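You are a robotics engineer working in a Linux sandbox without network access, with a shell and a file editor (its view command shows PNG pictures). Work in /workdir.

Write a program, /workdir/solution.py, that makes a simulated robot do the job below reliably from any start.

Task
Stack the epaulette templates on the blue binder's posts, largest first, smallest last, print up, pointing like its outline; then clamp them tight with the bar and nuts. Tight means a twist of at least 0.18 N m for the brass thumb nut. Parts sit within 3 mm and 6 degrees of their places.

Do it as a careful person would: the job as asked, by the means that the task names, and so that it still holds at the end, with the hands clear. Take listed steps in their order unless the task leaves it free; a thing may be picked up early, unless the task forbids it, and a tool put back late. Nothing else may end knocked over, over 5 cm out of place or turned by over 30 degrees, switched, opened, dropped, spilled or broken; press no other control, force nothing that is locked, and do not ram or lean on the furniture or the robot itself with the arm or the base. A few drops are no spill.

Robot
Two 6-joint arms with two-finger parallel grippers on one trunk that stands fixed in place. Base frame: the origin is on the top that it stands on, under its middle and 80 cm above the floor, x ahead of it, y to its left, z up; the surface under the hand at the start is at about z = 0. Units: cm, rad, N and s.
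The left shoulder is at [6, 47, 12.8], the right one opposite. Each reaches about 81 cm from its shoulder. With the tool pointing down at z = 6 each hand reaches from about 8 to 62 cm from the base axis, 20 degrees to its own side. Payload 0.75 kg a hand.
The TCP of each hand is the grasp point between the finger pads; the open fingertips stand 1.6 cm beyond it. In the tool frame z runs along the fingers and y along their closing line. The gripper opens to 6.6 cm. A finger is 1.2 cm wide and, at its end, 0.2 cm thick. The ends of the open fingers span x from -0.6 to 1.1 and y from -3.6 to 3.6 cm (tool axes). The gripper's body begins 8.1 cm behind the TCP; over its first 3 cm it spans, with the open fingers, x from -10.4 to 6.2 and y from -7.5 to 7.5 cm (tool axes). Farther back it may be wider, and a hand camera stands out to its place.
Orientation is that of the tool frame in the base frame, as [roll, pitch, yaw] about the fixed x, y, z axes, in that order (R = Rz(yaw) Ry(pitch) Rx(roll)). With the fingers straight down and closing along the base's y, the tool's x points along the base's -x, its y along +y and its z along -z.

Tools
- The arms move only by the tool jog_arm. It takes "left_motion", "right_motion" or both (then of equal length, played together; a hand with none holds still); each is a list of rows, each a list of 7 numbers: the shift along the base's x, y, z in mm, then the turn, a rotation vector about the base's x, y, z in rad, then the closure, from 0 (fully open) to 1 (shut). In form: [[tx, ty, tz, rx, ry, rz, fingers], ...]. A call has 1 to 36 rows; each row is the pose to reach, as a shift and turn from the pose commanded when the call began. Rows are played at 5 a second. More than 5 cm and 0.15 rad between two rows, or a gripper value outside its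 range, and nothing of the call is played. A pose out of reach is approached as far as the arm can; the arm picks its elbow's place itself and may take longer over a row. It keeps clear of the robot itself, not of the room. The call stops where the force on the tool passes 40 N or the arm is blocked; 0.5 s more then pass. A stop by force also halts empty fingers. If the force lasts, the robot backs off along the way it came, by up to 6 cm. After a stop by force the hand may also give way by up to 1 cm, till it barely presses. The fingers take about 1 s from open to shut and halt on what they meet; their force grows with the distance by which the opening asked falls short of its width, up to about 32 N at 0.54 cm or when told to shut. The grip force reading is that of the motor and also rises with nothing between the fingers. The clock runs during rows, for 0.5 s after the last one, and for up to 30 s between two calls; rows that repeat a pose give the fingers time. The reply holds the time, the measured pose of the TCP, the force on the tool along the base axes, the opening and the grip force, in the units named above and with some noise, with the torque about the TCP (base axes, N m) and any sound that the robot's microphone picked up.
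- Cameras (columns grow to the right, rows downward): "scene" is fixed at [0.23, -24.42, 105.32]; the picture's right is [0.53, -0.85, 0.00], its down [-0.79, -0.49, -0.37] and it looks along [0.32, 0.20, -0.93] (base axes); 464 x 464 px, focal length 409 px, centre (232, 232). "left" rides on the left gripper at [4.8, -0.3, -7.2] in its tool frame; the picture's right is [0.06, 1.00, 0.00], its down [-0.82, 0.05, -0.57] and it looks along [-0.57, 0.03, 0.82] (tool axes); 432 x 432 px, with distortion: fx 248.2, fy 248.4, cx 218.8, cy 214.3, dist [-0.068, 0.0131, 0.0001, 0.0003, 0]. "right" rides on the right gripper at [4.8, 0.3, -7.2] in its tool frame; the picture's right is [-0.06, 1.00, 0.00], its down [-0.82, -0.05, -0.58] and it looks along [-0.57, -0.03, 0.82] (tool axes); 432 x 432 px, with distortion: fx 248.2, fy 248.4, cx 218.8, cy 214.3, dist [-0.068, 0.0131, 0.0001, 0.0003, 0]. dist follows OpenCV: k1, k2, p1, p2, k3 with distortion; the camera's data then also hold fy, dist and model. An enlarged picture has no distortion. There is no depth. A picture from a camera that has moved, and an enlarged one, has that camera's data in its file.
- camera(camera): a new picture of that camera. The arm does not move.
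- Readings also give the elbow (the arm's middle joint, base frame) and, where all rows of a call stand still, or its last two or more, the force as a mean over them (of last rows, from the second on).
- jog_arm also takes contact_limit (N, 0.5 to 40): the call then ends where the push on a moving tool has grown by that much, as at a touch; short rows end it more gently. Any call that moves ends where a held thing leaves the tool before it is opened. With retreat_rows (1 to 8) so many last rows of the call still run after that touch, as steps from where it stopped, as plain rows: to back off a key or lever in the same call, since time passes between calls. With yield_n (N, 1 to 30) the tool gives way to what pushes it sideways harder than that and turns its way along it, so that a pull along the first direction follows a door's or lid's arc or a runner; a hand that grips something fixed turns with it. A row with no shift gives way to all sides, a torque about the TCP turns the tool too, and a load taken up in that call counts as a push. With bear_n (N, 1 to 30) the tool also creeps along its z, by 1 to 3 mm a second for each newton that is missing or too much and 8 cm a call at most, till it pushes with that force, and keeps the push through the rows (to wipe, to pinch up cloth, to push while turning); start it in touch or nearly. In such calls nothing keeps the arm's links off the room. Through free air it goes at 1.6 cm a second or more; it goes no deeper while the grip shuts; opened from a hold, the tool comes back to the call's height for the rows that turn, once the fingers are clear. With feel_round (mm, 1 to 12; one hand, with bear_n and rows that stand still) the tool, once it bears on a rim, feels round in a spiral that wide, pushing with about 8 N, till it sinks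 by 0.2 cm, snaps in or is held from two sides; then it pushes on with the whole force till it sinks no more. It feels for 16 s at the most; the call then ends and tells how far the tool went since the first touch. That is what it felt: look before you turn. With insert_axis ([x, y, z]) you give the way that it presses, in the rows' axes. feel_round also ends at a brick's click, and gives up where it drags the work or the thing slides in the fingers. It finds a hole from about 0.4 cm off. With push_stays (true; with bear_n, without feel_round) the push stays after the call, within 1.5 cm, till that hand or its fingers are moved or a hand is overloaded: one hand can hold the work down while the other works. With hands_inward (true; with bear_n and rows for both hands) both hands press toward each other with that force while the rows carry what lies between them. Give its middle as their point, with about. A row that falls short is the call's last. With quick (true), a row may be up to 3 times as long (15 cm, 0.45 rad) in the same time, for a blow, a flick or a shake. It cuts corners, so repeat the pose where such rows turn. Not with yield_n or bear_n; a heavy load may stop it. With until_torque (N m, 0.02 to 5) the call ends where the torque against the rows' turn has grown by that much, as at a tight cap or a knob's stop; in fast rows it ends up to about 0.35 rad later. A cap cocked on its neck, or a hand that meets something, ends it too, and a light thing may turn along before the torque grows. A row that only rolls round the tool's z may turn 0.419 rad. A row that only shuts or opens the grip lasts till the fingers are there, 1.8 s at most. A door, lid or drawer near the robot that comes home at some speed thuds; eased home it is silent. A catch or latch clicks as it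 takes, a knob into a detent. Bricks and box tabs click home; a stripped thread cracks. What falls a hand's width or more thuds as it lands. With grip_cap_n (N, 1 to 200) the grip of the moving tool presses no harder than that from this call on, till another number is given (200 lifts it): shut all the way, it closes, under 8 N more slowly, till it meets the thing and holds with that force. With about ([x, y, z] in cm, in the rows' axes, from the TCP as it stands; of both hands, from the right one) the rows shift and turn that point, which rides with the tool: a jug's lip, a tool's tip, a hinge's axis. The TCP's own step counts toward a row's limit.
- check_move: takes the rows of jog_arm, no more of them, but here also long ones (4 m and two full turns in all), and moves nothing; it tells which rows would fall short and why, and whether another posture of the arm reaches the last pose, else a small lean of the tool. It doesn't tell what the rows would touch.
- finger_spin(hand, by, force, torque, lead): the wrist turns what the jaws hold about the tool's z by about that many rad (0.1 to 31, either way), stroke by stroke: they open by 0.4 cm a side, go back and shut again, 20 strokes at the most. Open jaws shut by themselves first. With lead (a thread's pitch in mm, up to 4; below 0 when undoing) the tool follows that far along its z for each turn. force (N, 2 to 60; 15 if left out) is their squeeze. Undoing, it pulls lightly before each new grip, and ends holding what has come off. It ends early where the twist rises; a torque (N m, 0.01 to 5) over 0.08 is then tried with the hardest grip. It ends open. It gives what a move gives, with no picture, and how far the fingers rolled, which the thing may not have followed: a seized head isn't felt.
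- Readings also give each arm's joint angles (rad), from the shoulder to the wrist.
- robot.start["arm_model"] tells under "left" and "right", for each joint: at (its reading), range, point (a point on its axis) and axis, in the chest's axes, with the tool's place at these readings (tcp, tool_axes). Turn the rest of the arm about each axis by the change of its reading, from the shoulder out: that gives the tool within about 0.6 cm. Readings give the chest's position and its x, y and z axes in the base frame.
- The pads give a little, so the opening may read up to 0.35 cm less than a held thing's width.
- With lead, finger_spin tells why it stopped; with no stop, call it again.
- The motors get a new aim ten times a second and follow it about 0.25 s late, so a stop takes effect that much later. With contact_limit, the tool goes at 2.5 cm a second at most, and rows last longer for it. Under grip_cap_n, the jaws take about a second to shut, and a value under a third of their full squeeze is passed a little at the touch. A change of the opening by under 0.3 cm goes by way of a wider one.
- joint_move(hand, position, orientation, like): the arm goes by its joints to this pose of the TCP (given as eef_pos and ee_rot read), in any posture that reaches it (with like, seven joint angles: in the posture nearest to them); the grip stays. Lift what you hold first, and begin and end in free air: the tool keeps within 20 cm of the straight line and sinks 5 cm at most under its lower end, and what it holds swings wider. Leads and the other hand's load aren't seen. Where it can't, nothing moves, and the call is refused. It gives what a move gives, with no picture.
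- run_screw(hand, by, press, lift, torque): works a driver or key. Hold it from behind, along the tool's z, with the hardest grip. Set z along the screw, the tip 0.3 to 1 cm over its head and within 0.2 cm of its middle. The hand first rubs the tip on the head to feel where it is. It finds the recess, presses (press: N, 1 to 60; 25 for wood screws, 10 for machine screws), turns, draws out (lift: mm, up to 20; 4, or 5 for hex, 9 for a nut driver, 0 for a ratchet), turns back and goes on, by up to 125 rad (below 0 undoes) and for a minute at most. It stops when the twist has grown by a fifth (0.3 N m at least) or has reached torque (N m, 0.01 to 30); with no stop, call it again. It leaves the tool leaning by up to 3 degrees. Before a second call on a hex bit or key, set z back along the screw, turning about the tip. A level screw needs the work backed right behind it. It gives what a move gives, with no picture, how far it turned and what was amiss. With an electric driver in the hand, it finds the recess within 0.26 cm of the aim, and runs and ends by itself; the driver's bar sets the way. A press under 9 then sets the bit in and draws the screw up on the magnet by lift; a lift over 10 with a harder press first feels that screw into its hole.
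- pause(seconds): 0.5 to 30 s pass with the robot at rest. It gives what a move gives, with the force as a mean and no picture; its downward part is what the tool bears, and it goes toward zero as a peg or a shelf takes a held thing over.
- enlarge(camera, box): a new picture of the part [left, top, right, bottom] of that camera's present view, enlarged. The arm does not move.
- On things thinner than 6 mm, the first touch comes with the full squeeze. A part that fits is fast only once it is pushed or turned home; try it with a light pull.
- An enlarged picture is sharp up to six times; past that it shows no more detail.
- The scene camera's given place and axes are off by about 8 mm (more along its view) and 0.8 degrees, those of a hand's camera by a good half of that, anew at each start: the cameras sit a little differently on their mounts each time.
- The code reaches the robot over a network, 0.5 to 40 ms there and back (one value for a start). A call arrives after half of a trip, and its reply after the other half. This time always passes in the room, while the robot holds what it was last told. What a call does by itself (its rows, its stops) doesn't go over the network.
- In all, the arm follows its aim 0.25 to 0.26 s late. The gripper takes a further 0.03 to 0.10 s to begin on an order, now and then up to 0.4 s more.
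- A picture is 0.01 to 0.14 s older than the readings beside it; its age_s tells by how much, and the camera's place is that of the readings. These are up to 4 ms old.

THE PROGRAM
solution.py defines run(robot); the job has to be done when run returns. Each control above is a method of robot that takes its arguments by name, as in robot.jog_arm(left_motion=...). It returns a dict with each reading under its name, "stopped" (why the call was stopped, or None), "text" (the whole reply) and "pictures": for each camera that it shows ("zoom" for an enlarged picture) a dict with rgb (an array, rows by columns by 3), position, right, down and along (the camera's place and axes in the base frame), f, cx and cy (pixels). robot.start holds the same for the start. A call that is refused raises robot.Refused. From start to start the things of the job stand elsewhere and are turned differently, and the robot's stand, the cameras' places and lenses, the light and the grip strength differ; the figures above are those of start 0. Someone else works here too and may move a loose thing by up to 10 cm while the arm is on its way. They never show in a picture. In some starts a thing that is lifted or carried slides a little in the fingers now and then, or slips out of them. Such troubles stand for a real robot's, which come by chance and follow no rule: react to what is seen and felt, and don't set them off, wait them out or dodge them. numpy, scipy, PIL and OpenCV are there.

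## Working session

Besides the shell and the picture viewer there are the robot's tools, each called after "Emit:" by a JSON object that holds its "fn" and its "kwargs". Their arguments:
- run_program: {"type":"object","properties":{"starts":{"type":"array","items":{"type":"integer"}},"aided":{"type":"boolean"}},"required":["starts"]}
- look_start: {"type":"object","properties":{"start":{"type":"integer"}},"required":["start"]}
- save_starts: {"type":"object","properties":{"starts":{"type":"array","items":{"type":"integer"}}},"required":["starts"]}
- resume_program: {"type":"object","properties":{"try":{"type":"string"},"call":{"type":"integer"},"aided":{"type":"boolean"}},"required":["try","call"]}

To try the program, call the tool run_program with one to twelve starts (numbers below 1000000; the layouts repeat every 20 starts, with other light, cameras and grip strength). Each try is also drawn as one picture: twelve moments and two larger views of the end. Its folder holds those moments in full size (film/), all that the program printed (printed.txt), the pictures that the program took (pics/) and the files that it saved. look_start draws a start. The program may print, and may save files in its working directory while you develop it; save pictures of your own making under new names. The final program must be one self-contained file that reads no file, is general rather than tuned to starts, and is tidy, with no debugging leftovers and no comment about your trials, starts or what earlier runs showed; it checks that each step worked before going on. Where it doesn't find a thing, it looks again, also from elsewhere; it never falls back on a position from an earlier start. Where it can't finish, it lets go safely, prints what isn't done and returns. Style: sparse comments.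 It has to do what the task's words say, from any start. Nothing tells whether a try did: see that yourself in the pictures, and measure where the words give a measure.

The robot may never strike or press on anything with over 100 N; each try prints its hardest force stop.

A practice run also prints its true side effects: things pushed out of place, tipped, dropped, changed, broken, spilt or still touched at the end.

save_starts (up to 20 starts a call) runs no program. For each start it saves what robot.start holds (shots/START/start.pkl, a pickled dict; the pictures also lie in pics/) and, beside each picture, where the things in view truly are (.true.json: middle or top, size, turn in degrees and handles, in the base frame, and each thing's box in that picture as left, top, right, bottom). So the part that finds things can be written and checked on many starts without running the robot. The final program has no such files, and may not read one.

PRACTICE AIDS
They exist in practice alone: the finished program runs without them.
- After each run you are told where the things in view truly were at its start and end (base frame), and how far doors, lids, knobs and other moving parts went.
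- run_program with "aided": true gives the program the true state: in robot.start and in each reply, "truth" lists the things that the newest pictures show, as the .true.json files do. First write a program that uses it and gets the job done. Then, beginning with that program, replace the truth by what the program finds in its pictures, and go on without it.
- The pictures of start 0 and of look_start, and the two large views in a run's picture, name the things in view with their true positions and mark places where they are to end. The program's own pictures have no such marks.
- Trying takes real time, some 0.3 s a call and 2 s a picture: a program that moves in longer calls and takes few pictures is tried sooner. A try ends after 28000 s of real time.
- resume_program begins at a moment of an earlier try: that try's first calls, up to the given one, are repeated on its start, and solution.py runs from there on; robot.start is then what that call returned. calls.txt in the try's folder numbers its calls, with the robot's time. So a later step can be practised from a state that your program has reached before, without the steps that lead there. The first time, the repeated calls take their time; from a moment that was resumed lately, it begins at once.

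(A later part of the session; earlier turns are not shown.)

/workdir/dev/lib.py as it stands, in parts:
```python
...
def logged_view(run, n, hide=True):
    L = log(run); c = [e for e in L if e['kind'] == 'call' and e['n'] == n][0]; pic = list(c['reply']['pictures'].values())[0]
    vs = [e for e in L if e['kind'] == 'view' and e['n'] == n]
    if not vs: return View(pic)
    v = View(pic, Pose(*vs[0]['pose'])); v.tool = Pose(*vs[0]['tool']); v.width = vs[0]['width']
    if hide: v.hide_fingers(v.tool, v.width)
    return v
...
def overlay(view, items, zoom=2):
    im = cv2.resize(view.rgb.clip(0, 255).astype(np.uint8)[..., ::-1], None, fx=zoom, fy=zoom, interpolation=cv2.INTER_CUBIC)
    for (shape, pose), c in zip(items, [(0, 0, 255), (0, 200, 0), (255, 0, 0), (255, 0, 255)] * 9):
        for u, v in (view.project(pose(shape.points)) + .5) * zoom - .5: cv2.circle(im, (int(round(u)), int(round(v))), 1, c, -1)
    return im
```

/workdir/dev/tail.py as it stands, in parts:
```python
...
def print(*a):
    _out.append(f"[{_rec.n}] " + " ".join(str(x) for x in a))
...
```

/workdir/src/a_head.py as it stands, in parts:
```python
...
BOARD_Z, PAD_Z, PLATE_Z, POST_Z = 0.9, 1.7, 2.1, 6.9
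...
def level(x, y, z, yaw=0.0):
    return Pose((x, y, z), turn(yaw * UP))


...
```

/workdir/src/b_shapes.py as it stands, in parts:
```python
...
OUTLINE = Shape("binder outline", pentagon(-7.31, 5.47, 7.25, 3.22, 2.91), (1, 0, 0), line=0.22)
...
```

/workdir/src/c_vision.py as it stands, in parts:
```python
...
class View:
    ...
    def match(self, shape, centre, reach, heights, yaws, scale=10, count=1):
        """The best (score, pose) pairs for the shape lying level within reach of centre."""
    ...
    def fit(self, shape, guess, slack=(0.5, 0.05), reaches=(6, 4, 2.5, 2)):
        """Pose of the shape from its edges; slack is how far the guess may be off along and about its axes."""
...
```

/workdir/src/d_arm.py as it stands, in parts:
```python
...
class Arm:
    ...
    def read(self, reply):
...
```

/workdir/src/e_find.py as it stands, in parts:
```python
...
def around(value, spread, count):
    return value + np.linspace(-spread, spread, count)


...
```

```bash
cd /workdir && cat src/f_job.py src/g_flats.py
```

```text
# ---------------------------------------------------------------- the work place

class Spot:
    """Where a part was seen. Only a close look tells the templates' sizes apart for sure."""

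    def __init__(self, shape, pose, sure=False):
        self.shape, self.pose, self.sure = shape, pose, sure


class Bench:
    """The arms, the cameras and what they have found."""

    def __init__(self, robot):
        self.arms = [Arm(robot, "left"), Arm(robot, "right")]
        self.scene = SceneCamera(robot)
        self.calibration, self.busy, self.taken_from = None, None, None
        self.spots, self.stacked, self.capped = [], [], []

    @property
    def binder(self):
        return self.calibration.binder()

    @property
    def top(self):
        return PLATE_Z + sum(shape.thickness for shape in self.stacked)

    def on_posts(self, z):
        return self.binder.raised(z - PLATE_Z)

    def post(self, side):
        return self.on_posts(POST_Z)((side * HOLE_X, 0, 0))

    def stack_corners(self):
        heights = np.cumsum([shape.thickness for shape in self.stacked])
        return self.binder([(*corner, z) for shape, z in zip(self.stacked, heights) for corner in shape.corners])

    def travel(self, arm, pose, rest=0):
        """Goes to the pose, over the posts where the way is long."""
        here = arm.tool
        if norm((pose.p - here.p)[:2]) > 3 or norm(pose.minus(here)[3:]) > 0.4:
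            height = max(POST_Z + 4.0, min(pose.p[2], here.p[2]))
            for via in (here, pose):
                above = arm.above(via, height)
                if above.p[2] > via.p[2] + 0.8:
                    arm.go(above)
        arm.go(pose, rest=rest)

    def park(self, arm, wide=False):
        if wide:
            self.travel(arm, Pose((30, 52 * arm.sign, 25), DOWN))
        else:
            self.travel(arm, Pose((28, 44 * arm.sign, 19), pointing_down(np.pi / 2 * arm.sign)))
        if self.busy is arm:
            self.busy = None

    def take_turn(self, arm):
        if self.busy not in (None, arm):
            self.park(self.busy)
        self.busy = arm
        if arm.adrift:
            arm.anchor()

    def can_come_down(self, arm, pose):
        self.take_turn(arm)
        return arm.clears_body(pose)

    def clear_view(self):
        for arm in self.arms:
            if arm.tool.p[1] * arm.sign < 50:
                self.park(arm, wide=True)

    def overlook(self, point, distance):
        """Brings an open hand to that distance from the point, with its camera above it."""
        arms = sorted(self.arms, key=lambda arm: norm(point - arm.pivots[1]) - 4 * (arm is self.busy))
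        for lean, arm, spin in product((0.3, 0.15, 0.45, 0.6), arms, (0, 1, -1, 2, -2, 2.7, -2.7)):
            axes = arm.facing(point, spin, lean)
            pose = Pose(point - distance * axes[:, 2], axes)
            if arm.reaches(pose):
                self.take_turn(arm)
                arm.closure = 0.0
                self.travel(arm, pose, rest=3)
                return arm
        raise Trouble(f"no hand reaches over {np.round(point)}")

    def let_go(self):
        """Frees the busy hand and lifts it. What it still holds goes back where it was taken from."""
        arm = self.busy
        if arm is None:
            return
        if self.taken_from is not None:
            arm.grip(0, rest=3)
            if arm.width > 1:
                try:
                    self.travel(arm, self.taken_from.raised(1.5), rest=1)
                    arm.go(self.taken_from.raised(0.3), step=0.5, rest=1)
                except Trouble:
                    pass
            self.taken_from = None
        if arm.closure == 1 and arm.width > 1:
            arm.grip(arm.width + 1.4)
        arm.move(arm.above(arm.tool, POST_Z + 4.5))

    def find_binder(self):
        for _ in range(3):
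            self.clear_view()
            score, pose = self.scene.look().match(PLATE, (35, 0), np.array([27, 42]), [PLATE_Z],
                                                  np.radians(np.arange(0, 180, 4)), 4)[0]
            if score > 0.45:
                view = self.scene.enlarge(pose.p, 11)
                yaws = np.r_[around(pose.yaw, 0.09, 7), around(pose.yaw + np.pi, 0.09, 7)]
                score, pose = view.match(OUTLINE, pose.p, 1.5, [PLATE_Z], yaws)[0]
                print("binder", score, pose.p, np.degrees(pose.yaw))  #DBG
                if score > 0.3:
                    return pose
        raise Trouble("the binder was not found")

    def sight_binder(self, arm, reach=0.0, moved=False):
        """Looks at the binder's outline and refines the calibration with it."""
        view, guess = arm.look(), self.binder
        plate = copy(view)
        if self.stacked:
            plate.clear = view.clear.copy()
            plate.hide(self.stack_corners())
        fit = plate.fit(OUTLINE, guess)
        if reach > 0 or not fit.good(0.6):
            guess = view.match(OUTLINE, guess.p, reach or 3, around(PLATE_Z, 1.2, 5), around(guess.yaw, 0.2, 15))[0][1]
            fit = plate.fit(OUTLINE, plate.fit(OUTLINE, guess, (0.8, 0.08), (12, 9, 6)).pose)
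        print(f"  binder {arm.side} {fit.support:.2f} {fit.seen:.2f}", mm(fit.pose.minus(self.binder)))  #DBG
        miss = fit.pose.minus(self.binder)
        found = fit.good(0.6) and (reach > 0 or (abs(miss[2]) < 0.5 and norm(miss[3:5]) < 0.06))
        if found:
            if moved or (self.stacked and norm(miss[:2]) > 0.3):
                self.calibration.loosen()
            self.calibration.add_binder(arm, view, fit)
        return view, found

    def sight_fingers(self, arm, view):
        view.clear[3:-3, 3:-3] = 1
        fit = view.fit(Fingers(arm.width), view.pose @ arm.mount().inv(), (0.5, 0.004), (24, 16, 10, 6, 4, 2.5, 2))
        if fit.good(0.6):
            self.calibration.add_fingers(arm, view, fit)

    def calibrate(self, arm):
        self.take_turn(arm)
        arm.closure, good = 0.0, 0
        for height, spin, lean in ((15, 0, 0.45), (12, -1.3, 0.3), (11.5, -0.6, 0.0), (10.5, 0, 0.3)):
            while True:
                axes = pointing_down(arm.sign * np.pi / 2, lean) @ turn(-arm.sign * spin * UP)
                pose = Pose(self.binder.p + (0, 0, height - PLATE_Z), axes)
                if arm.reaches(pose) or lean > 0.75:
                    break
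                lean += 0.05
            self.travel(arm, pose, rest=4)
            view, found = self.sight_binder(arm, 4.0 if good == 0 else 1.5)
            good += found
            if found and good <= 2:
                self.sight_fingers(arm, view)
        if good < 2:
            raise Trouble(f"the {arm.side} hand's camera does not find the binder")
        print("  errors", np.degrees(arm.error[:6]).round(1), arm.error[16:19].round(2), self.binder.p.round(2), np.degrees(self.binder.yaw).round(1))  #DBG

    def prepare(self):
        for arm in self.arms:
            arm.anchor()
        first = self.find_binder()
        self.calibration = Calibration(self.arms, first)
        for arm in self.arms:
            self.calibrate(arm)
        self.scene.shift = self.binder.p - first.p

    def note(self, shape, pose, sure=False):
        """Keeps a sighting, unless a surer one stands for the same thing."""
        same = [spot for spot in self.spots if norm((spot.pose.p - pose.p)[:2]) < 2.0]
        if sure or not any(spot.sure for spot in same):
            print("  noted", shape.name, pose.p, f"{np.degrees(pose.yaw):.0f} {np.degrees(pose.tilt):.0f}", sure) if not same or sure else 0  #DBG
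            self.spots = [spot for spot in self.spots if spot not in same] + [Spot(shape, pose, sure)]

    def note_all(self, view, shape, centre, reach, close=False):
        """Notes the parts of the shape's kind that the view shows, but for those on the binder."""
        if shape is NUT:
            found, done = spot_nuts(view, centre, reach), [self.post(side) for side in self.capped]
        else:
            found = spot_flat_parts(view, centre, reach, *[(1.3, 2.1), (0.5, 0.08)] * close)
            done = [self.binder.p] * bool(self.stacked)
        for other, fit in found:
            if all(norm((fit.pose.p - place)[:2]) > 3 for place in done):
                self.note(other, fit.pose, close and fit.good(0.85))

    def survey(self, shape):
        """Searches the table with the scene camera."""
        self.clear_view()
        for centre in TABLE_TILES:
            view = self.scene.enlarge(centre, TILE_REACH + 6)
            if view is not None:
                self.note_all(view, shape, centre, TILE_REACH)

    def scan(self, shape, centre):
        """Searches a part of the table with a hand's camera."""
        try:
            arm = self.overlook(np.r_[centre, BOARD_Z], 15)
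        except Trouble:
            return
        self.note_all(arm.look(), shape, centre, 13, True)

    def likeliest(self, shape):
        def doubt(spot):
            if spot.shape is shape:
                return -spot.sure
            if spot.sure or shape not in TEMPLATES or spot.shape not in TEMPLATES:
                return np.inf
            return abs(TEMPLATES.index(spot.shape) - TEMPLATES.index(shape) + 0.2)

        return min((spot for spot in self.spots if doubt(spot) < 2.5), key=doubt, default=None)

    def candidates(self, shape):
        """The spots where the part may lie. When they run out, the table is searched again."""
        scans = [partial(self.scan, centre=centre) for centre in CLOSE_TILES]
        for search in [None, self.survey] + scans + [self.survey]:
            if search:
                search(shape)
            for _ in range(8):
                spot = self.likeliest(shape)
                if spot is None:
                    break
                self.spots.remove(spot)
                yield spot
        raise Lost(f"the {shape.name} was not found")

    def grasp(self, arm, shape, pose):
        """Sets the open fingers down round a part and shuts them."""
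        arm.settle(pose.raised(0.4), 0.3, 2)
        arm.settle(pose, 0.12, 3)
        print("  at grasp", mm(arm.tool.minus(pose)), arm.force)  #DBG
        self.taken_from = arm.tool
        arm.grip(0, grip_cap_n=200)
        print("  width", arm.width, shape.width, arm.reply[arm.side + "_finger_force"])  #DBG
        if abs(arm.width - shape.width) > 0.6:
            raise Trouble(f"the fingers missed the {shape.name}")

    def release(self, arm):
        arm.grip(arm.width + 1.5)
        self.taken_from = None

    def lower_past(self, arm, touching, point, lever, gaps):
        """Lowers the hand past the pose where what it holds could come to rest on the posts."""
        options = dict(point=point, weights=(1, 1, 1, 3, 3, lever))
        arm.settle(touching.raised(0.4), 0.1, 3, **options)
        for gap in gaps:
            arm.step(touching.raised(gap), pressing=gap < 0, **options)
            print(f"  gap {gap}", mm((arm.tool @ Pose(point)).minus(touching.raised(gap) @ Pose(point))), arm.force)  #DBG


# ---------------------------------------------------------------- templates and bar

def flat_grasp(shape, place, flip, lean):
    """Tool pose in the part's frame: tips across its width, past its lower face where there is room.

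    A template creeps out of the grip when a corner of the fingertips bears on its edge.
    """
    axes, slant = pointing_down(flip * np.pi, lean), TIP_HALF * abs(np.sin(lean))
    under = place.p[2] - shape.thickness
    room = under - (BOARD_Z if under > BOARD_Z - 0.4 else 0.0)
    past = -0.15 if shape is BAR else np.clip(room - 0.1, -0.02, np.clip(2 * slant - 0.02, 0.25, 0.54))
    tips = np.array([0 if shape is BAR else -0.4, 0, slant - shape.thickness - past])
    return Pose(tips - axes @ (TIP_X, 0, TIP_Z), axes)


class Stacker:
    """Puts the templates and the bar on the posts."""

    def __init__(self, bench):
        self.bench, self.labels = bench, {}
        self.way, self.failures = None, Counter()

    def plan(self, shape, place):
        """The arm and grasp, as upright as may be, that reach both the part and the posts."""
        bench = self.bench
        arms = sorted(bench.arms, key=lambda arm: norm(place.p - arm.pivots[1]))
        ends = place, place.raised(7), bench.on_posts(PLATE_Z), bench.on_posts(POST_Z + 2.5)
        for outward, arm, lean in product((False, True), arms, (0.15, 0.25, 0.35, 0.45, 0.55, 0.65)):
            grasp = flat_grasp(shape, place, (arm.sign * np.sin(bench.binder.yaw) < 0) != outward, lean)
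            self.way = shape, arm, outward, lean
            if (self.failures[self.way] < 2 and arm.reaches(*[end @ grasp for end in ends])
                    and bench.can_come_down(arm, place @ grasp)):
                print("  plan", arm.side, outward, lean) if outward or lean > 0.15 else 0  #DBG
                return arm, grasp
        raise Trouble(f"the {shape.name} is out of reach")

    def aligned(self, shape, pose):
        """The pose with noise in its tilt dropped, and the bar's ends named as at the binder."""
        if shape is BAR and np.cos(pose.yaw - self.bench.binder.yaw) < 0:
            pose = pose @ level(0, 0, 0, np.pi)
        return level(*pose.p, pose.yaw) if pose.tilt < 0.04 else pose

    def sight(self, view, shape, guess, reach):
        """The shape and pose of what lies near the guess; the shape is None where nothing does."""
        slack = (0.4, 0.04)
        if guess.p[2] > self.bench.top and norm((guess.p - self.bench.binder.p)[:2]) < 4:
            found, fit = shape, view.best_fit(shape.mark, [guess], slack)
        else:
            heights = (0.0, -0.8) if reach > 2 else (0.0,)
            pose = guess @ view.within(guess).match(shape, (0, 0), reach, heights, around(0, 0.12, 9))[0][1]
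            found, fit = (shape, view.fit(shape, pose, slack)) if shape is BAR else identify_template(view, pose, slack)
        print(f"  sight {found.name} {fit.support:.2f} {fit.seen:.2f}", fit.pose.p.round(2), np.degrees([fit.pose.yaw, fit.pose.tilt]).round(1))  #DBG
        return found if fit.good() else None, self.aligned(found, fit.pose)

    def locate(self, shape):
        """Finds the part with a hand's camera."""
        bench = self.bench
        for spot in bench.candidates(shape):
            guess = spot.pose if spot.sure else level(*spot.pose.p[:2], PAD_Z + shape.thickness, spot.pose.yaw)
            guess = self.aligned(spot.shape, guess)
            arm, grasp = self.plan(shape, guess)
            bench.take_turn(arm)
            arm.closure = 0.0
            bench.travel(arm, guess.raised(7) @ grasp, rest=3)
            view = arm.look()
            found, place = self.sight(view, shape, guess, 2.5)
            if found is shape:
                return place
            if found:
                bench.note(found, place, True)
            else:
                bench.note_all(view, shape, guess.p, 12, True)

    def find_label(self, view, shape, pose, margin=0.3):
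        return self.labels[shape].find(view, pose, np.array(margin)) if shape in self.labels else (0.0, pose)

    def pick(self, shape):
        bench = self.bench
        place = self.locate(shape)
        arm, grasp = self.plan(shape, place)
        bench.take_turn(arm)
        arm.aim_width(shape.width + 1.5)
        bench.travel(arm, place.raised(1.5) @ grasp, rest=3)
        view = arm.look()
        found, place = self.sight(view, shape, place, 1.0)
        if found is not shape:
            raise Trouble(f"the {shape.name} is not where it was")
        if shape is not BAR:
            label = self.labels.setdefault(shape, Label(view, place))
            if label.ink.std() < 0.04 or label.find(view, place, 0.3)[0] < 0.6:
                raise Trouble(f"the {shape.name} does not show its print")
        bench.grasp(arm, shape, place @ grasp)
        return arm, arm.tool.inv() @ place

    def sight_held(self, arm, shape, hold):
        """The part's pose in the hand."""
        view, pose = arm.look(), arm.tool @ hold
        likeness, slid = self.find_label(view, shape, pose, (4.0, 0.3))
        known = likeness > 0.8
        if known and norm(slid.p - pose.p) > 0.15:
            pose = slid
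        fit = fit_held(view, shape, pose, not known)
        print(f"  held {fit.support:.2f} {fit.seen:.2f}", mm(((arm.tool @ hold).inv() @ fit.pose).minus(Pose())), f"label {likeness:.2f}")  #DBG
        if fit.good(0.5 if known else 0.6, 0.4):
            pose = fit.pose
        elif not known:
            raise Trouble(f"the {shape.name} is not seen in the hand")
        return arm.tool.inv() @ pose

    def tool_for(self, shape, hold, z):
        """The tool pose that centres the held part on the posts, with its lower face at height z."""
        return self.bench.on_posts(z + shape.thickness) @ hold.inv()

    def has_passed(self, arm, shape, hold, z):
        """Whether both holes are round the posts, with their lower rims below height z."""
        rims = self.bench.on_posts(z).inv()((arm.tool @ hold)([(x, 0, -shape.thickness) for x in (-HOLE_X, HOLE_X)]))
        print("  holes", rims.ravel())  #DBG
        return rims[:, 2].max() < 0 and np.abs(rims[:, :2] - [(-HOLE_X, 0), (HOLE_X, 0)]).max() < 0.5

    def pass_tips(self, arm, shape, hold):
        """Brings the holes over the posts' tips."""
        above = self.tool_for(shape, hold, POST_Z + 2.0)
        arm.go(arm.above(arm.tool, above.p[2]), step=2.0)
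        arm.go(above)
        for shift in SEEKING:
            arm.go(self.tool_for(shape, hold, POST_Z + 1.2), step=1.0, rest=3)
            hold = self.sight_held(arm, shape, hold)
            touching = self.tool_for(shape, hold, POST_Z).nudged(np.r_[shift, 0, 0, 0, 0])
            self.bench.lower_past(arm, touching, hold.p, HOLE_X, (0.0, -0.5, -1.0))
            hold = self.sight_held(arm, shape, hold)
            if self.has_passed(arm, shape, hold, POST_Z - 0.45):
                return hold
            arm.go(arm.tool.raised(1.5), step=0.8)
        raise Trouble(f"the {shape.name} does not go over the posts")

    def pass_shoulders(self, arm, shape, hold):
        """Works the holes onto the posts' shafts, which they fit closely."""
        for angles in np.radians([(90, 0), (45, 135), (0, 90), (135, 45)]):
            touching = self.tool_for(shape, hold, SHOULDER_Z)
            touching = touching.nudged(OFFSET())  #DBG
            self.bench.lower_past(arm, touching, hold.p, HOLE_X, (0.0, -0.45))
            for angle in angles:
                if not self.has_passed(arm, shape, hold, SHOULDER_Z - 0.25):
                    arm.wiggle(touching.raised(-0.45), self.bench.binder.R @ turn(angle * UP) @ (0.45, 0, 0))
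                    print("  wiggle", mm(arm.tool.minus(touching)), arm.force)  #DBG
            hold = self.sight_held(arm, shape, hold)
            if self.has_passed(arm, shape, hold, SHOULDER_Z - 0.15):
                return hold
        raise Trouble(f"the {shape.name} does not go down the posts")

    def set_down(self, arm, shape, hold):
        """Lets go just above the stack."""
        start = arm.tool
        ends = np.r_[hold([(x, 0, -shape.thickness) for x in (-HOLE_X, HOLE_X)]),
                     [(TIP_X + x, 0, TIP_Z) for x in (-TIP_HALF, TIP_HALF)]]
        depth = start(ends)[:, 2].min() - self.bench.top - 0.4
        for dz in np.linspace(0, depth, int(depth / 1.5) + 2)[1:] if depth > 0.1 else ():
            arm.go(start.raised(-dz), step=0.6, rest=1)
            print(f"  down {dz:.1f}", mm(arm.tool.minus(start.raised(-dz))), arm.force)  #DBG
        self.bench.release(arm)
        arm.go(arm.above(start, POST_Z + 4.0), step=1.5, rest=3)

    def is_seated(self, view, shape):
        """Whether the part lies on top of the stack, as told by its border or else by its label."""
        bench = self.bench

        def evidence(shape, z):
            pose = bench.on_posts(z)
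            fit = view.fit(shape.mark, pose, (0.1, 0.1, 0.04, 0.004, 0.004, 0.02), (3, 2.5, 2))
            return fit.support * (fit.seen > 0.4), self.find_label(view, shape, pose)[0]

        border, label = evidence(shape, bench.top + shape.thickness)
        old_border, old_label = evidence(bench.stacked[-1], bench.top) if bench.stacked else (0.0, 0.0)
        hanging = evidence(shape, SHOULDER_Z + shape.thickness)[1]
        print(f"  placed {border:.2f} {label:.2f} beneath {old_border:.2f} {old_label:.2f} hanging {hanging:.2f}")  #DBG
        if shape is not BAR and label < max(0.7, old_label):
            return False
        return border > max(0.6, old_border + 0.1) or label > max(0.85, hanging + 0.03)

    def find_hanging(self, view, shape):
        """The part's pose where it is caught on the posts, or None."""
        bench = self.bench
        heights = np.arange(POST_Z, bench.top + 0.7, -0.5) + shape.thickness
        guesses = [bench.on_posts(z + shape.thickness) for z in (SHOULDER_Z, POST_Z)]
        guesses += [pose for _, pose in view.match(shape, bench.binder.p, 4, heights, ALL_ROUND, 6, 3)]
        fit = view.best_fit(shape.mark, guesses, (0.5, 0.1))
        known = fit.good(0.75) if shape is BAR else fit.good(0.55) and self.find_label(view, shape, fit.pose)[0] > 0.75
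        return fit.pose if known and fit.pose.p[2] > bench.top + shape.thickness + 0.3 else None

    def stack(self, shape):
        bench = self.bench
        for _ in range(8):
            try:
                arm, hold = self.pick(shape)
                self.set_down(arm, shape, self.pass_shoulders(arm, shape, self.pass_tips(arm, shape, hold)))
                if self.is_seated(bench.sight_binder(arm)[0], shape):
                    break
            except Lost:
                raise
            except Trouble as trouble:
                print("TROUBLE", trouble)  #DBG
                self.failures[self.way] += 1
                bench.let_go()
            view, _ = bench.sight_binder(bench.overlook(bench.on_posts(POST_Z).p, 4.5))
            if self.is_seated(view, shape):
                break
            hanging = self.find_hanging(view, shape)
            if hanging:
                bench.note(shape, hanging, True)
            else:
                bench.survey(shape)
        else:
            raise Trouble(f"the {shape.name} is not on the posts")
        bench.stacked.append(shape)
```

```bash
cd /workdir && cat src/h_nuts.py; cat dev/tail.py dev/build.sh dev/lib.py
```

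```text
# ---------------------------------------------------------------- nuts

NUT_OPENING = NUT.width + 1.5
STROKE = 2.7
SEAT_TWIST, TIGHT_TWIST, SURE_TWIST, AIMED_TWIST = 0.11, 0.18, 0.235, 0.29
SPINS = np.linspace(-2.75, 2.75, 23)


def nut_grasp(yaw, lean):
    """Tool pose in the nut's frame: the pads' middle on its axis, the tips just clear of what it lies on."""
    axes = pointing_down(yaw, lean)
    depth = NUT_HEIGHT - 0.35 - 0.45 * np.cos(lean) - TIP_HALF * abs(np.sin(lean))
    return Pose(-depth * UP - axes @ (0.28, 0, TIP_Z - 0.45), axes)


class Clamper:
    """Puts the nuts on the posts and screws them down."""

    def __init__(self, bench):
        self.bench = bench

    def clears_binder(self, tool):
        """Whether the open fingers and the gripper's body stay off the posts and the stack."""
        bench = self.bench
        rings = [bench.post(side) + circle_edges(0, NUT_RADIUS, 6, 0.6)[0] for side in (-1, 1)]
        x, y, z = tool.inv()(np.concatenate([bench.stack_corners()] + rings)).T
        rise = TIP_Z - z
        in_body = (z < -6) & (x > -11.5) & (x < 8) & (np.abs(y) < 8.5)
        in_fingers = (rise > 0) & (np.abs(x - TIP_X) < 0.8 + 0.3 * rise) & (np.abs(y) < 2.6 + 0.5 * rise)
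        return not np.any(in_body | in_fingers)

    def turn_at_post(self, arm, post, hold):
        """The pose for the held nut just touching the post that needs the least roll, or None."""
        looking = (hold.inv() @ Pose(R=DOWN)).yaw
        for spin in sorted(SPINS, key=lambda spin: abs(spin - arm.spin)):
            yaw = Pose(R=arm.facing(post, spin) @ DOWN).yaw - looking
            nut = level(*(post + NUT_HEIGHT * UP), yaw)
            if arm.reaches(*[nut.raised(dz) @ hold.inv() for dz in (-1, 2.5)]):
                return nut
        return None

    def plan(self, view, nut, post):
        """The most upright grasp with bare ground under the fingers that also reaches the post."""
        bench, options = self.bench, []
        ground = nut((0, 0, -NUT_HEIGHT))
        paths = np.array([(x, side * y, 0) for x in (-0.5, 0, 0.5) for side in (-1, 1) for y in np.arange(1.6, 2.9, 0.2)])
        for yaw in ALL_ROUND[::3]:
            heading = (nut @ nut_grasp(yaw, 0) @ Pose(R=DOWN)).yaw
            clutter = roughness(view, level(*ground, heading)(paths)).mean()
            for arm, lean in product(bench.arms, (0.0, 0.15, 0.3, 0.42, 0.55, -0.2, -0.4)):
                grasp = nut_grasp(yaw, lean)
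                tool = nut @ grasp
                slant = (tool @ Pose(R=DOWN)).tilt
                if slant < 0.6 and arm.span(tool.raised(2.2)) < MAX_SPAN:
                    cost = slant + 0.3 * abs(lean) + 0.2 * (lean < 0) + 3 * abs(tool.R[2, 1]) + 6 * clutter
                    cost += 0.02 * norm(tool.minus(arm.tool)[3:]) + 0.15 * (arm is not bench.busy)
                    options.append((cost, arm, lean, grasp))
        gets_there = {}
        for _, arm, lean, grasp in sorted(options, key=lambda option: option[0]):
            tool = nut @ grasp
            if gets_there.get((arm, lean), True) and self.clears_binder(tool) and arm.reaches(tool, tool.raised(2.2)):
                gets_there[arm, lean] = self.turn_at_post(arm, post, grasp.inv()) is not None
                if gets_there[arm, lean] and bench.can_come_down(arm, tool):
                    print("  plan", arm.side, lean, round(_, 2))  #DBG
                    return arm, grasp
        raise Trouble("the nut is out of reach")

    def locate(self):
        """Finds a loose nut with a hand's camera."""
        bench = self.bench
        for spot in bench.candidates(NUT):
            view = bench.overlook(spot.pose.p, max(POST_Z + 4 - spot.pose.p[2], 4)).look()
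            heights = (spot.pose.p[2],) if spot.sure and spot.pose.p[2] > 3 else NUT_HEIGHTS
            fits = [fit for _, fit in spot_nuts(view, spot.pose.p, 11, heights)
                    if all(norm((fit.pose.p - bench.post(side))[:2]) > 2 for side in bench.capped)]
            for fit in fits:  #DBG
                print(f"  nut {fit.support:.2f} {fit.seen:.2f}", fit.pose.p, round(np.degrees(fit.pose.tilt)))  #DBG
            if fits:
                pose = min(fits, key=lambda fit: norm(fit.pose.p - spot.pose.p)).pose
                bench.spots = [spot for spot in bench.spots if norm(spot.pose.p - pose.p) > 2]
                return view, pose if pose.tilt > 0.3 else Pose(pose.p)

    def pick(self, side):
        bench = self.bench
        view, nut = self.locate()
        arm, grasp = self.plan(view, nut, bench.post(side))
        bench.take_turn(arm)
        arm.aim_width(NUT_OPENING)
        bench.travel(arm, (nut @ grasp).raised(2.2), rest=3)
        guesses = [nut.nudged(np.r_[3 * shift, 0, 0, 0, 0]) for shift in SEEKING]
        guesses += [Pose(view.slid_to(nut.p, z), nut.R) for z in NUT_HEIGHTS]
        tilt = 0.15 if nut.tilt else 0.003
        view = arm.look()
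        fit = fit_nut(view, guesses, (0.3, 0.3, 0.02 + tilt, tilt, tilt, 0.01))
        print(f"  near {fit.support:.2f} {fit.seen:.2f}", mm(fit.pose.minus(nut)))  #DBG
        if not (fit.good(0.62) and is_brass(view.colours(fit.pose(NUT.face)))):
            raise Trouble("the nut is not where it was")
        bench.grasp(arm, NUT, fit.pose @ grasp)
        return arm, arm.tool.inv() @ fit.pose

    def sight_held(self, arm, hold):
        """The nut's pose in the hand; only a clear change of its height or tilt is believed."""
        view, guess = arm.look(), arm.tool @ hold
        fit = fit_nut(view, [guess], (0.3, 0.3, 0.03, 0.003, 0.003, 0.01))
        if not fit.good(0.7):
            guesses = [arm.tool @ hold.nudged(np.array([x, 0, z, 0, pitch, 0]))
                       for pitch, x, z in product((0, -0.3, 0.3), (0, -0.4, 0.4), (0, 0.5))]
            slid = fit_nut(view, guesses, (0.3, 0.15))
            fit = slid if slid.support > fit.support + 0.12 else fit
        print(f"  held {fit.support:.2f} {fit.seen:.2f}", mm((arm.tool.inv() @ fit.pose).minus(hold)))  #DBG
        if not fit.good(0.5):
            raise Trouble("the nut is not seen in the hand")
        return arm.tool.inv() @ fit.pose

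    def place(self, arm, hold, side):
        """Slips the nut over the post, down to where the thread begins."""
        bench = self.bench
        nut = self.turn_at_post(arm, bench.post(side), hold)
        if nut is None:
            raise Trouble("the hand cannot bring the nut to the post")
        arm.go(arm.above(arm.tool, arm.tool.p[2] + 3), step=1.5)
        bench.travel(arm, nut.raised(2.4) @ hold.inv())
        for shift in SEEKING:
            arm.go(nut.raised(1.2) @ hold.inv(), step=1.0, rest=3)
            hold = self.sight_held(arm, hold)
            touching = nut.nudged(np.r_[shift, 0, 0, 0, 0]) @ hold.inv()
            bench.lower_past(arm, touching, hold((0, 0, -NUT_HEIGHT)), 0.5, (0.0, -0.5, -1.0))
            hold = self.sight_held(arm, hold)
            miss = arm.tool(hold.p) - nut.p
            print("  nut on post", miss)  #DBG
            if miss[2] < -0.45 and norm(miss[:2]) < 0.5:
                bench.release(arm)
                arm.go(arm.tool.raised(3), step=1.0, rest=3)
                return
            arm.go(arm.tool.raised(1.5), step=0.8)
        raise Trouble("the nut does not go over the post")

    def sight_on_post(self, arm, guess):
        """The camera's place and the middle of the nut's face as seen from it, or None."""
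        view = arm.look()
        fit = fit_nut(view, [Pose(guess + (*(3 * shift), 0)) for shift in SEEKING])
        print(f"    on post {fit.support:.2f} {fit.seen:.2f}", fit.pose.p - guess)  #DBG
        return (view.pose.p, fit.pose.p) if fit.good(0.58) else None

    def cap(self, side):
        """Gets a nut onto the post."""
        bench = self.bench
        for _ in range(6):
            try:
                arm, hold = self.pick(side)
                self.place(arm, hold, side)
            except Lost:
                raise
            except Trouble as trouble:
                print("TROUBLE", trouble)  #DBG
                arm = bench.busy
                bench.let_go()
                if arm is None or norm((arm.tool.p - bench.post(side))[:2]) > 3:
                    bench.spots = []
                    continue
                arm = bench.overlook(bench.post(side), 4.5)
            seen = self.sight_on_post(arm, bench.post(side) + 0.6 * UP)
            print("  capped", seen and seen[1] - bench.post(side))  #DBG
            if seen and norm((seen[1] - bench.post(side))[:2]) < 0.5 and seen[1][2] < POST_Z + 0.95:
                bench.capped.append(side)
                return
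            if seen:
                bench.note(NUT, Pose(seen[1]), True)
        raise Trouble("a nut is not on its post")

    def turning_pose(self, arm, top, spin):
        """The tool upright on the nut's axis, its tips as low on the nut as keeps them clear of the bar."""
        tips = max(top[2] - 1.1, self.bench.top + 0.55)
        return Pose((*top[:2], tips + TIP_Z), arm.facing(top, spin))

    def wind_back(self, arm, top):
        """Rolls the open hand back for a stroke. A look before and one after tell where the nut is."""
        first = self.sight_on_post(arm, top)
        if arm.roll(-STROKE - arm.spin, rest=3, until_torque=0.15):
            raise Trouble("the open fingers caught on something")
        sightings = [seen for seen in (first, self.sight_on_post(arm, top)) if seen]
        if not sightings:
            raise Trouble("the nut is not seen on its post")
        return merge(sightings)

    def centre(self, arm, top):
        goal = self.turning_pose(arm, top, arm.spin)
        point = goal.inv()(top)
        miss = arm.tool(point) - top
        if norm(miss[:2]) > 0.13 or abs(miss[2]) > 0.25:
            arm.settle(goal, 0.09, 3, point=point, weights=(1, 1, 0.5, 4, 4, 0))
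            arm.relax()
        miss = arm.tool(point) - top
        print("  centre", top - self.bench.post(1 if norm(top - self.bench.post(1)) < 3 else -1), miss, round(np.degrees((arm.tool @ Pose(R=DOWN)).tilt), 1))  #DBG
        if norm(miss[:2]) > 0.35 or abs(miss[2]) > 0.45:
            raise Trouble("the hand does not come to the nut's axis")

    def approach(self, arm, top):
        """Brings the open fingers round the nut, rolled back for a stroke."""
        arm.aim_width(NUT_OPENING)
        self.bench.travel(arm, self.turning_pose(arm, top, -STROKE + 1.3).raised(2.4))
        arm.anchor()
        arm.grip(NUT_OPENING, rest=2)
        top = self.wind_back(arm, top)
        goal = self.turning_pose(arm, top, -STROKE)
        arm.go(goal.raised(1.6), step=1.0, rest=1)
        arm.go(goal.raised(0.4), step=0.6, rest=1)
        self.centre(arm, top)
        return top

    def grip_nut(self, arm):
        arm.grip(0, grip_cap_n=200)
        if abs(arm.width - NUT.width) > 0.5:
            raise Trouble("the fingers missed the nut")

    def turn_to_seat(self, arm):
        """Turns in steps that get shorter as the twist grows. Gives the most that the nut bore."""
        idle = []
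        for _ in range(4):
            arm.roll(0.03)
            idle.append(arm.twist)
        self.grip_nut(arm)
        twists, borne, spare, place = [0.0], 0.0, 14, arm.tool.p
        while arm.spin < STROKE and borne < AIMED_TWIST and spare > 0:
            free = len(twists) > 3 and twists[-1] < SEAT_TWIST and borne < TIGHT_TWIST
            arm.expect_no(arm.roll(0.22 if free else 0.04))
            twists.append(arm.twist - np.mean(idle))
            borne = max(borne, np.mean(twists[-2:]))
            if borne < TIGHT_TWIST:
                place = arm.tool.p
            else:
                # Pads that slip round a tight nut work their way off it and drag the board along.
                spare -= 5 if borne > SURE_TWIST or norm(arm.tool.p - place) > 0.15 else 1
        print(f"  twists {borne:.2f} {np.mean(idle):.2f}", np.array(twists), arm.reply[arm.side + "_finger_force"], arm.force)  #DBG
        return borne

    def drive(self, arm, top):
        """Turns the nut stroke by stroke. Gives its place and the twist that it bore."""
        borne = 0.0
        for _ in range(12):
            if top[2] > self.bench.top + NUT_HEIGHT + 0.15:
                self.grip_nut(arm)
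                arm.roll(STROKE - arm.spin, until_torque=SEAT_TWIST + 0.03)
            else:
                borne = self.turn_to_seat(arm)
            print(f"  stroke {arm.spin:.2f} twist {arm.twist:.2f}", arm.force, arm.tool.p - top, arm.adrift)  #DBG
            arm.grip(NUT_OPENING, rest=2)
            if arm.adrift or borne > TIGHT_TWIST or norm((arm.tool.p - top)[:2]) > 0.45:
                break
            top = self.wind_back(arm, top)
            self.centre(arm, top)
        arm.go(arm.tool.raised(2.4), step=1.0)
        return top, borne

    def screw(self, side, seated=False):
        bench = self.bench
        top = bench.post(side) + (-0.2 if seated else 0.5) * UP
        arm = min(bench.arms, key=lambda arm: arm.span(self.turning_pose(arm, top, 0)) - 3 * (arm is bench.busy))
        for enough in np.linspace(SURE_TWIST, TIGHT_TWIST + 0.01, 6):
            try:
                bench.take_turn(arm)
                top, borne = self.drive(arm, self.approach(arm, top))
                if borne > enough:
                    return
            except Trouble as trouble:
                print("TROUBLE", trouble)  #DBG
                bench.let_go()
                bench.sight_binder(bench.overlook(bench.on_posts(POST_Z).p, 4.5), moved=True)
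                top = np.r_[bench.post(side)[:2], top[2]]
        raise Trouble("a nut is not tight")


def run(robot):
    bench = Bench(robot)
    stacker, clamper = Stacker(bench), Clamper(bench)
    steps = [("find the binder", bench.prepare)]
    steps += [(f"stack the {shape.name}", partial(stacker.stack, shape)) for shape in TEMPLATES + [BAR]]
    steps += [("put on the first nut", partial(clamper.cap, -1)), ("put on the second nut", partial(clamper.cap, 1)),
              ("tighten the first nut", partial(clamper.screw, -1)), ("tighten the second nut", partial(clamper.screw, 1)),
              ("check that the first nut is still tight", partial(clamper.screw, -1, True))]
    try:
        while steps:
            print("==", steps[0][0], max(arm.reply["t"] for arm in bench.arms))  #DBG
            steps[0][1]()
            steps.pop(0)
    except Trouble as trouble:
        print(f"Stopped: {trouble}. Not done: {', '.join(name for name, _ in steps)}.")
    try:
        bench.let_go()
        bench.clear_view()
    except Trouble as trouble:
        print(f"The hands could not be put aside: {trouble}.")
    bench.scene.enlarge(bench.binder.p, 9)  #DBG


# ---- development only
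import pickle as _pk, traceback as _tb, builtins as _bi
np.set_printoptions(precision=2, suppress=True, linewidth=170)
_log = []
def mm(d): return (d * np.repeat([10, 57.3], 3)).round(1)
class _Rec:
    def __init__(s, r): s._r = r; s.start = r.start; s.Refused = r.Refused; s.n = 0
    def __getattr__(s, name):
        f = getattr(s._r, name)
        def g(**k):
            r = f(**k); s.n += 1
            _log.append(dict(kind='call', n=s.n, name=name, args=k, reply={a: b for a, b in r.items() if a != 'truth'}))
            return r
        return g
_rec = None
_out = []
def print(*a):
    _out.append(f"[{_rec.n}] " + " ".join(str(x) for x in a))
_look = Arm.look
def _look2(self):
    v = _look(self); _log.append(dict(kind='view', n=_rec.n, side=self.side, pose=(v.pose.p, v.pose.R), tool=(self.tool.p, self.tool.R), width=self.width)); return v
Arm.look = _look2
_run = run
def run(robot):
    global _rec
    _rec = _Rec(robot); _rec.now = robot.start
    if 'left' not in robot.start['pictures']:
        _rec.start = dict(robot.start, pictures={k: robot.camera(camera=k)['pictures'][k] for k in ('left', 'right', 'scene')})
    _log.append(dict(kind='start', reply=dict(_rec.start)))
    try:
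        _run(_rec)
    except Exception:
        print(_tb.format_exc()); _bi.print('EXC', _tb.format_exc()[-300:])
    finally:
        _pk.dump(_log, open('log.pkl', 'wb')); open('out.txt', 'w').write("\n".join(_out) + "\n")
if 'OFFSET' not in globals():
    def OFFSET(): return np.zeros(6)
#!/bin/bash
cd /workdir
if [ "$1" = final ]; then cat src/*.py | grep -v '#DBG' > solution.py; else cat src/*.py $2 dev/tail.py > solution.py; fi
python3 -c "import ast;ast.parse(open('solution.py').read())"; date
import glob, pickle, json, sys, time
for _f in sorted(glob.glob('/workdir/src/*.py')):
    exec(compile(open(_f).read(), _f, 'exec'))
np.set_printoptions(precision=2, suppress=True, linewidth=170)
def OFFSET(): return np.zeros(6)
def mm(d): return (d * np.repeat([10, 57.3], 3)).round(1)
def truth(s):
    return json.load(open(f'/workdir/shots/{s}/pics/000_scene.true.json'))['things']
_logs = {}
def log(run):
    if run not in _logs: _logs[run] = pickle.load(open(f'/workdir/runs/{run}/log.pkl', 'rb'))
    return _logs[run]
def logged_view(run, n, hide=True):
    L = log(run); c = [e for e in L if e['kind'] == 'call' and e['n'] == n][0]; pic = list(c['reply']['pictures'].values())[0]
    vs = [e for e in L if e['kind'] == 'view' and e['n'] == n]
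    if not vs: return View(pic)
    v = View(pic, Pose(*vs[0]['pose'])); v.tool = Pose(*vs[0]['tool']); v.width = vs[0]['width']
    if hide: v.hide_fingers(v.tool, v.width)
    return v
def face(view, pose, hx=7.5, hy=3.2, s=60):
    x, y = np.meshgrid(np.arange(-hx, hx, 1 / s), np.arange(hy, -hy, -1 / s))
    uv = view.project(pose(np.dstack([x, y, 0 * x]))).astype(np.float32)
    return cv2.remap(view.rgb, uv[..., 0], uv[..., 1], cv2.INTER_CUBIC).clip(0, 255).astype(np.uint8)[..., ::-1].copy()
def joint_history(run, side):
    class R: start = [e for e in log(run) if e['kind'] == 'start'][0]['reply']
    a = Arm(R, side); cmd = a.chain(a.q)[0]; qc = a.q.copy(); out = []
    for e in log(run):
        if e['kind'] == 'call' and side + '_motion' in e['args']:
            rows = np.array(e['args'][side + '_motion']); q0 = a.q.copy(); qc0 = qc.copy(); Q = []
            for r in rows:
                qc = a.solve(cmd.nudged(np.r_[r[:3] / 10, r[3:6]]), qc, a.chain); Q.append(qc)
            cmd = cmd.nudged(np.r_[r[:3] / 10, r[3:6]]); a.read(e['reply'])
            out.append(dict(n=e['n'], q0=q0, q=a.q.copy(), c0=qc0, c=qc.copy(), C=np.array(Q), J=a.chain(a.q)[1], f=a.force))
            if e['reply']['stopped']: cmd = a.chain(a.q)[0]; qc = a.q.copy()
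    return out
def scatter(x, y, title='', size=(260, 240), c=None):
    im = np.full((size[1], size[0], 3), 255, np.uint8); x = np.asarray(x, float); y = np.asarray(y, float)
    x0, x1, y0, y1 = x.min(), x.max() + 1e-9, y.min(), y.max() + 1e-9
    X = lambda v: int(8 + (v - x0) / (x1 - x0) * (size[0] - 16)); Y = lambda v: int(size[1] - 14 - (v - y0) / (y1 - y0) * (size[1] - 34))
    cv2.line(im, (X(0), 0), (X(0), size[1]), (200, 200, 200)); cv2.line(im, (0, Y(0)), (size[0], Y(0)), (200, 200, 200))
    for i, (a, b) in enumerate(zip(x, y)):
        t = 0 if c is None else (c[i] - min(c)) / (max(c) - min(c) + 1e-9); cv2.circle(im, (X(a), Y(b)), 2, (int(255 * (1 - t)), 0, int(255 * t)), -1)
    cv2.putText(im, f'{title} y {y0:.1f}..{y1:.1f}', (2, 12), 0, .42, (0, 0, 0)); cv2.putText(im, f'x {x0:.1f}..{x1:.1f}', (2, size[1] - 2), 0, .4, (0, 0, 0)); cv2.rectangle(im, (0, 0), size, (0, 0, 0)); return im
def overlay(view, items, zoom=2):
    im = cv2.resize(view.rgb.clip(0, 255).astype(np.uint8)[..., ::-1], None, fx=zoom, fy=zoom, interpolation=cv2.INTER_CUBIC)
    for (shape, pose), c in zip(items, [(0, 0, 255), (0, 200, 0), (255, 0, 0), (255, 0, 255)] * 9):
        for u, v in (view.project(pose(shape.points)) + .5) * zoom - .5: cv2.circle(im, (int(round(u)), int(round(v))), 1, c, -1)
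    return im
```

```bash
cd /workdir && cat > /tmp/a.py <<'E'
exec(open('dev/lib.py').read())
ims=[]
for n in (8,10,12,14):
    v=logged_view('022_start45',n)
    b=level(35.5,7.8,2.1,np.radians(-89.7))
    g=v.match(OUTLINE,b.p,4,around(PLATE_Z,1.2,5),around(b.yaw,.2,15))[0]
    f=v.fit(OUTLINE,v.fit(OUTLINE,g[1],(0.8,0.08),(12,9,6)).pose)
    print(g[0],f.support)
    ims.append(overlay(v,[(OUTLINE,f.pose)],1.6)[:690,:690])
cv2.imwrite('/tmp/o.png',np.vstack([np.hstack(ims[:2]),np.hstack(ims[2:])]))
E
python3 /tmp/a.py; sed -n '/stack the clamp bar/,$p' runs/022_start59/out.txt | head -70
```

```text
0.4268862307071686 0.5
0.30165860056877136 0.42758620689655175
0.3891271650791168 0.5076923076923077
0.43298542499542236 0.5
[267] == stack the clamp bar 331.8
[271]   sight clamp bar 1.00 1.00 [23.75  9.29  2.46] [-90.1   0.6]
[274]   sight clamp bar 1.00 1.00 [23.75  9.27  2.44] [-90.3   0.3]
[275]     trim [-2.4  0.5 -1.1  0.7  0.7 -0.2] [0.1 0.  0.3]
[276]     trim [-0.4 -0.9 -0.5  0.6  0.1 -0.3] [0.7 1.1 0.6]
[276]   at grasp [-0.4 -0.9 -0.5  0.6  0.1 -0.3] [0.7 1.1 0.6]
[277]   width 2.48 2.55 30.0
[279] TROUBLE the left arm was stopped in row 2 (left hand): the held thing left the tool; the commanded pose is now the measured one
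[284]   binder left 0.91 1.00 [-0.1  0.2  0.2 -0.2 -1.  -0.1]
[284]   placed 0.14 0.00 beneath 0.94 0.96 hanging 0.00
[287]   noted clamp bar [21.83  9.89  2.2 ] 90 0 False
[295]   sight clamp bar 0.72 1.00 [21.82  9.76  0.68] [-91.    0.7]
[298]   sight clamp bar 0.70 1.00 [21.79  9.64  1.19] [-91.    0.3]
[298] TROUBLE the clamp bar is not where it was
[301]   binder left 0.88 0.99 [ 0.1  0.  -0.3 -0.2 -0.9 -0.1]
[301]   placed 0.12 0.00 beneath 0.96 0.96 hanging 0.00
[303]   noted clamp bar [21.83  9.9   2.21] 90 0 False
[309]   plan left False 0.25
[311]   sight clamp bar 0.74 1.00 [21.83  9.78  0.64] [-91.    0.7]
[312]   plan left False 0.25
[314]   sight clamp bar 0.69 1.00 [21.81  9.64  1.22] [-91.1   0.5]
[314] TROUBLE the clamp bar is not where it was
[317]   binder left 0.88 1.00 [-0.2  0.1 -0.1 -0.1 -0.8 -0.1]
[317]   placed 0.12 0.00 beneath 0.95 0.97 hanging 0.00
[319]   noted clamp bar [21.83  9.9   2.21] 90 0 False
[325]   plan left False 0.25
[327]   sight clamp bar 0.73 1.00 [21.86  9.8   0.86] [-91.1   0.7]
[328]   plan left False 0.25
[330]   sight clamp bar 0.70 1.00 [21.8   9.63  1.23] [-91.2   0.7]
[330] TROUBLE the clamp bar is not where it was
[333]   binder left 0.89 0.97 [-0.2  0.2 -0.2 -0.2 -0.7 -0. ]
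[333]   placed 0.13 0.00 beneath 0.95 0.97 hanging 0.00
[335]   noted clamp bar [21.83  9.9   2.2 ] 90 0 False
[341]   plan left False 0.35
[343]   sight clamp bar 0.75 1.00 [21.82  9.67  0.7 ] [-91.2   1. ]
[344]   plan left False 0.35
[346]   sight clamp bar 0.67 1.00 [21.79  9.59  1.25] [-91.1   0.4]
[346] TROUBLE the clamp bar is not where it was
[349]   binder left 0.91 1.00 [-0.3 -0.  -0.1 -0.1 -0.8 -0. ]
[349]   placed 0.14 0.00 beneath 0.94 0.97 hanging 0.00
[351]   noted clamp bar [21.83  9.9   2.21] 90 0 False
[357]   plan left False 0.35
[359]   sight clamp bar 0.74 1.00 [21.88  9.76  0.97] [-91.1   0.8]
[360]   plan left False 0.35
[362]   sight clamp bar 0.67 1.00 [21.78  9.61  1.11] [-91.2   0.5]
[362] TROUBLE the clamp bar is not where it was
[365]   binder left 0.92 0.97 [-0.1  0.  -0.2 -0.1 -0.6  0. ]
[365]   placed 0.11 0.00 beneath 0.95 0.96 hanging 0.00
[367]   noted clamp bar [21.83  9.9   2.2 ] 90 0 False
[373]   plan left False 0.45
[375]   sight clamp bar 0.75 1.00 [21.84  9.62  0.75] [-91.2   0.9]
[376]   plan left False 0.45
[378]   sight clamp bar 0.67 1.00 [21.76  9.48  1.16] [-91.1   0.4]
[378] TROUBLE the clamp bar is not where it was
[381]   binder left 0.90 0.97 [ 0.2  0.5  0.1 -0.  -0.6  0. ]
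[381]   placed 0.14 0.00 beneath 0.95 0.97 hanging 0.00
[383]   noted clamp bar [21.83  9.9   2.2 ] 90 0 False
[389]   plan left False 0.45
[391]   sight clamp bar 0.73 1.00 [21.84  9.7   0.79] [-91.1   1.1]
[392]   plan left False 0.45
[394]   sight clamp bar 0.67 1.00 [21.77  9.59  1.12] [-91.2   0.4]
[394] TROUBLE the clamp bar is not where it was
[397]   binder left 0.92 0.99 [-0.1  0.  -0.1 -0.3 -0.6  0. ]
[397]   placed 0.14 0.00 beneath 0.96 0.96 hanging 0.00
[399]   noted clamp bar [21.83  9.9   2.2 ] 90 0 False
[404] Stopped: the clamp bar is not on the posts. Not done: stack the clamp bar, put on the first nut, put on the second nut, tighten the first nut, tighten the second nut, check that the first nut is still tight.
```

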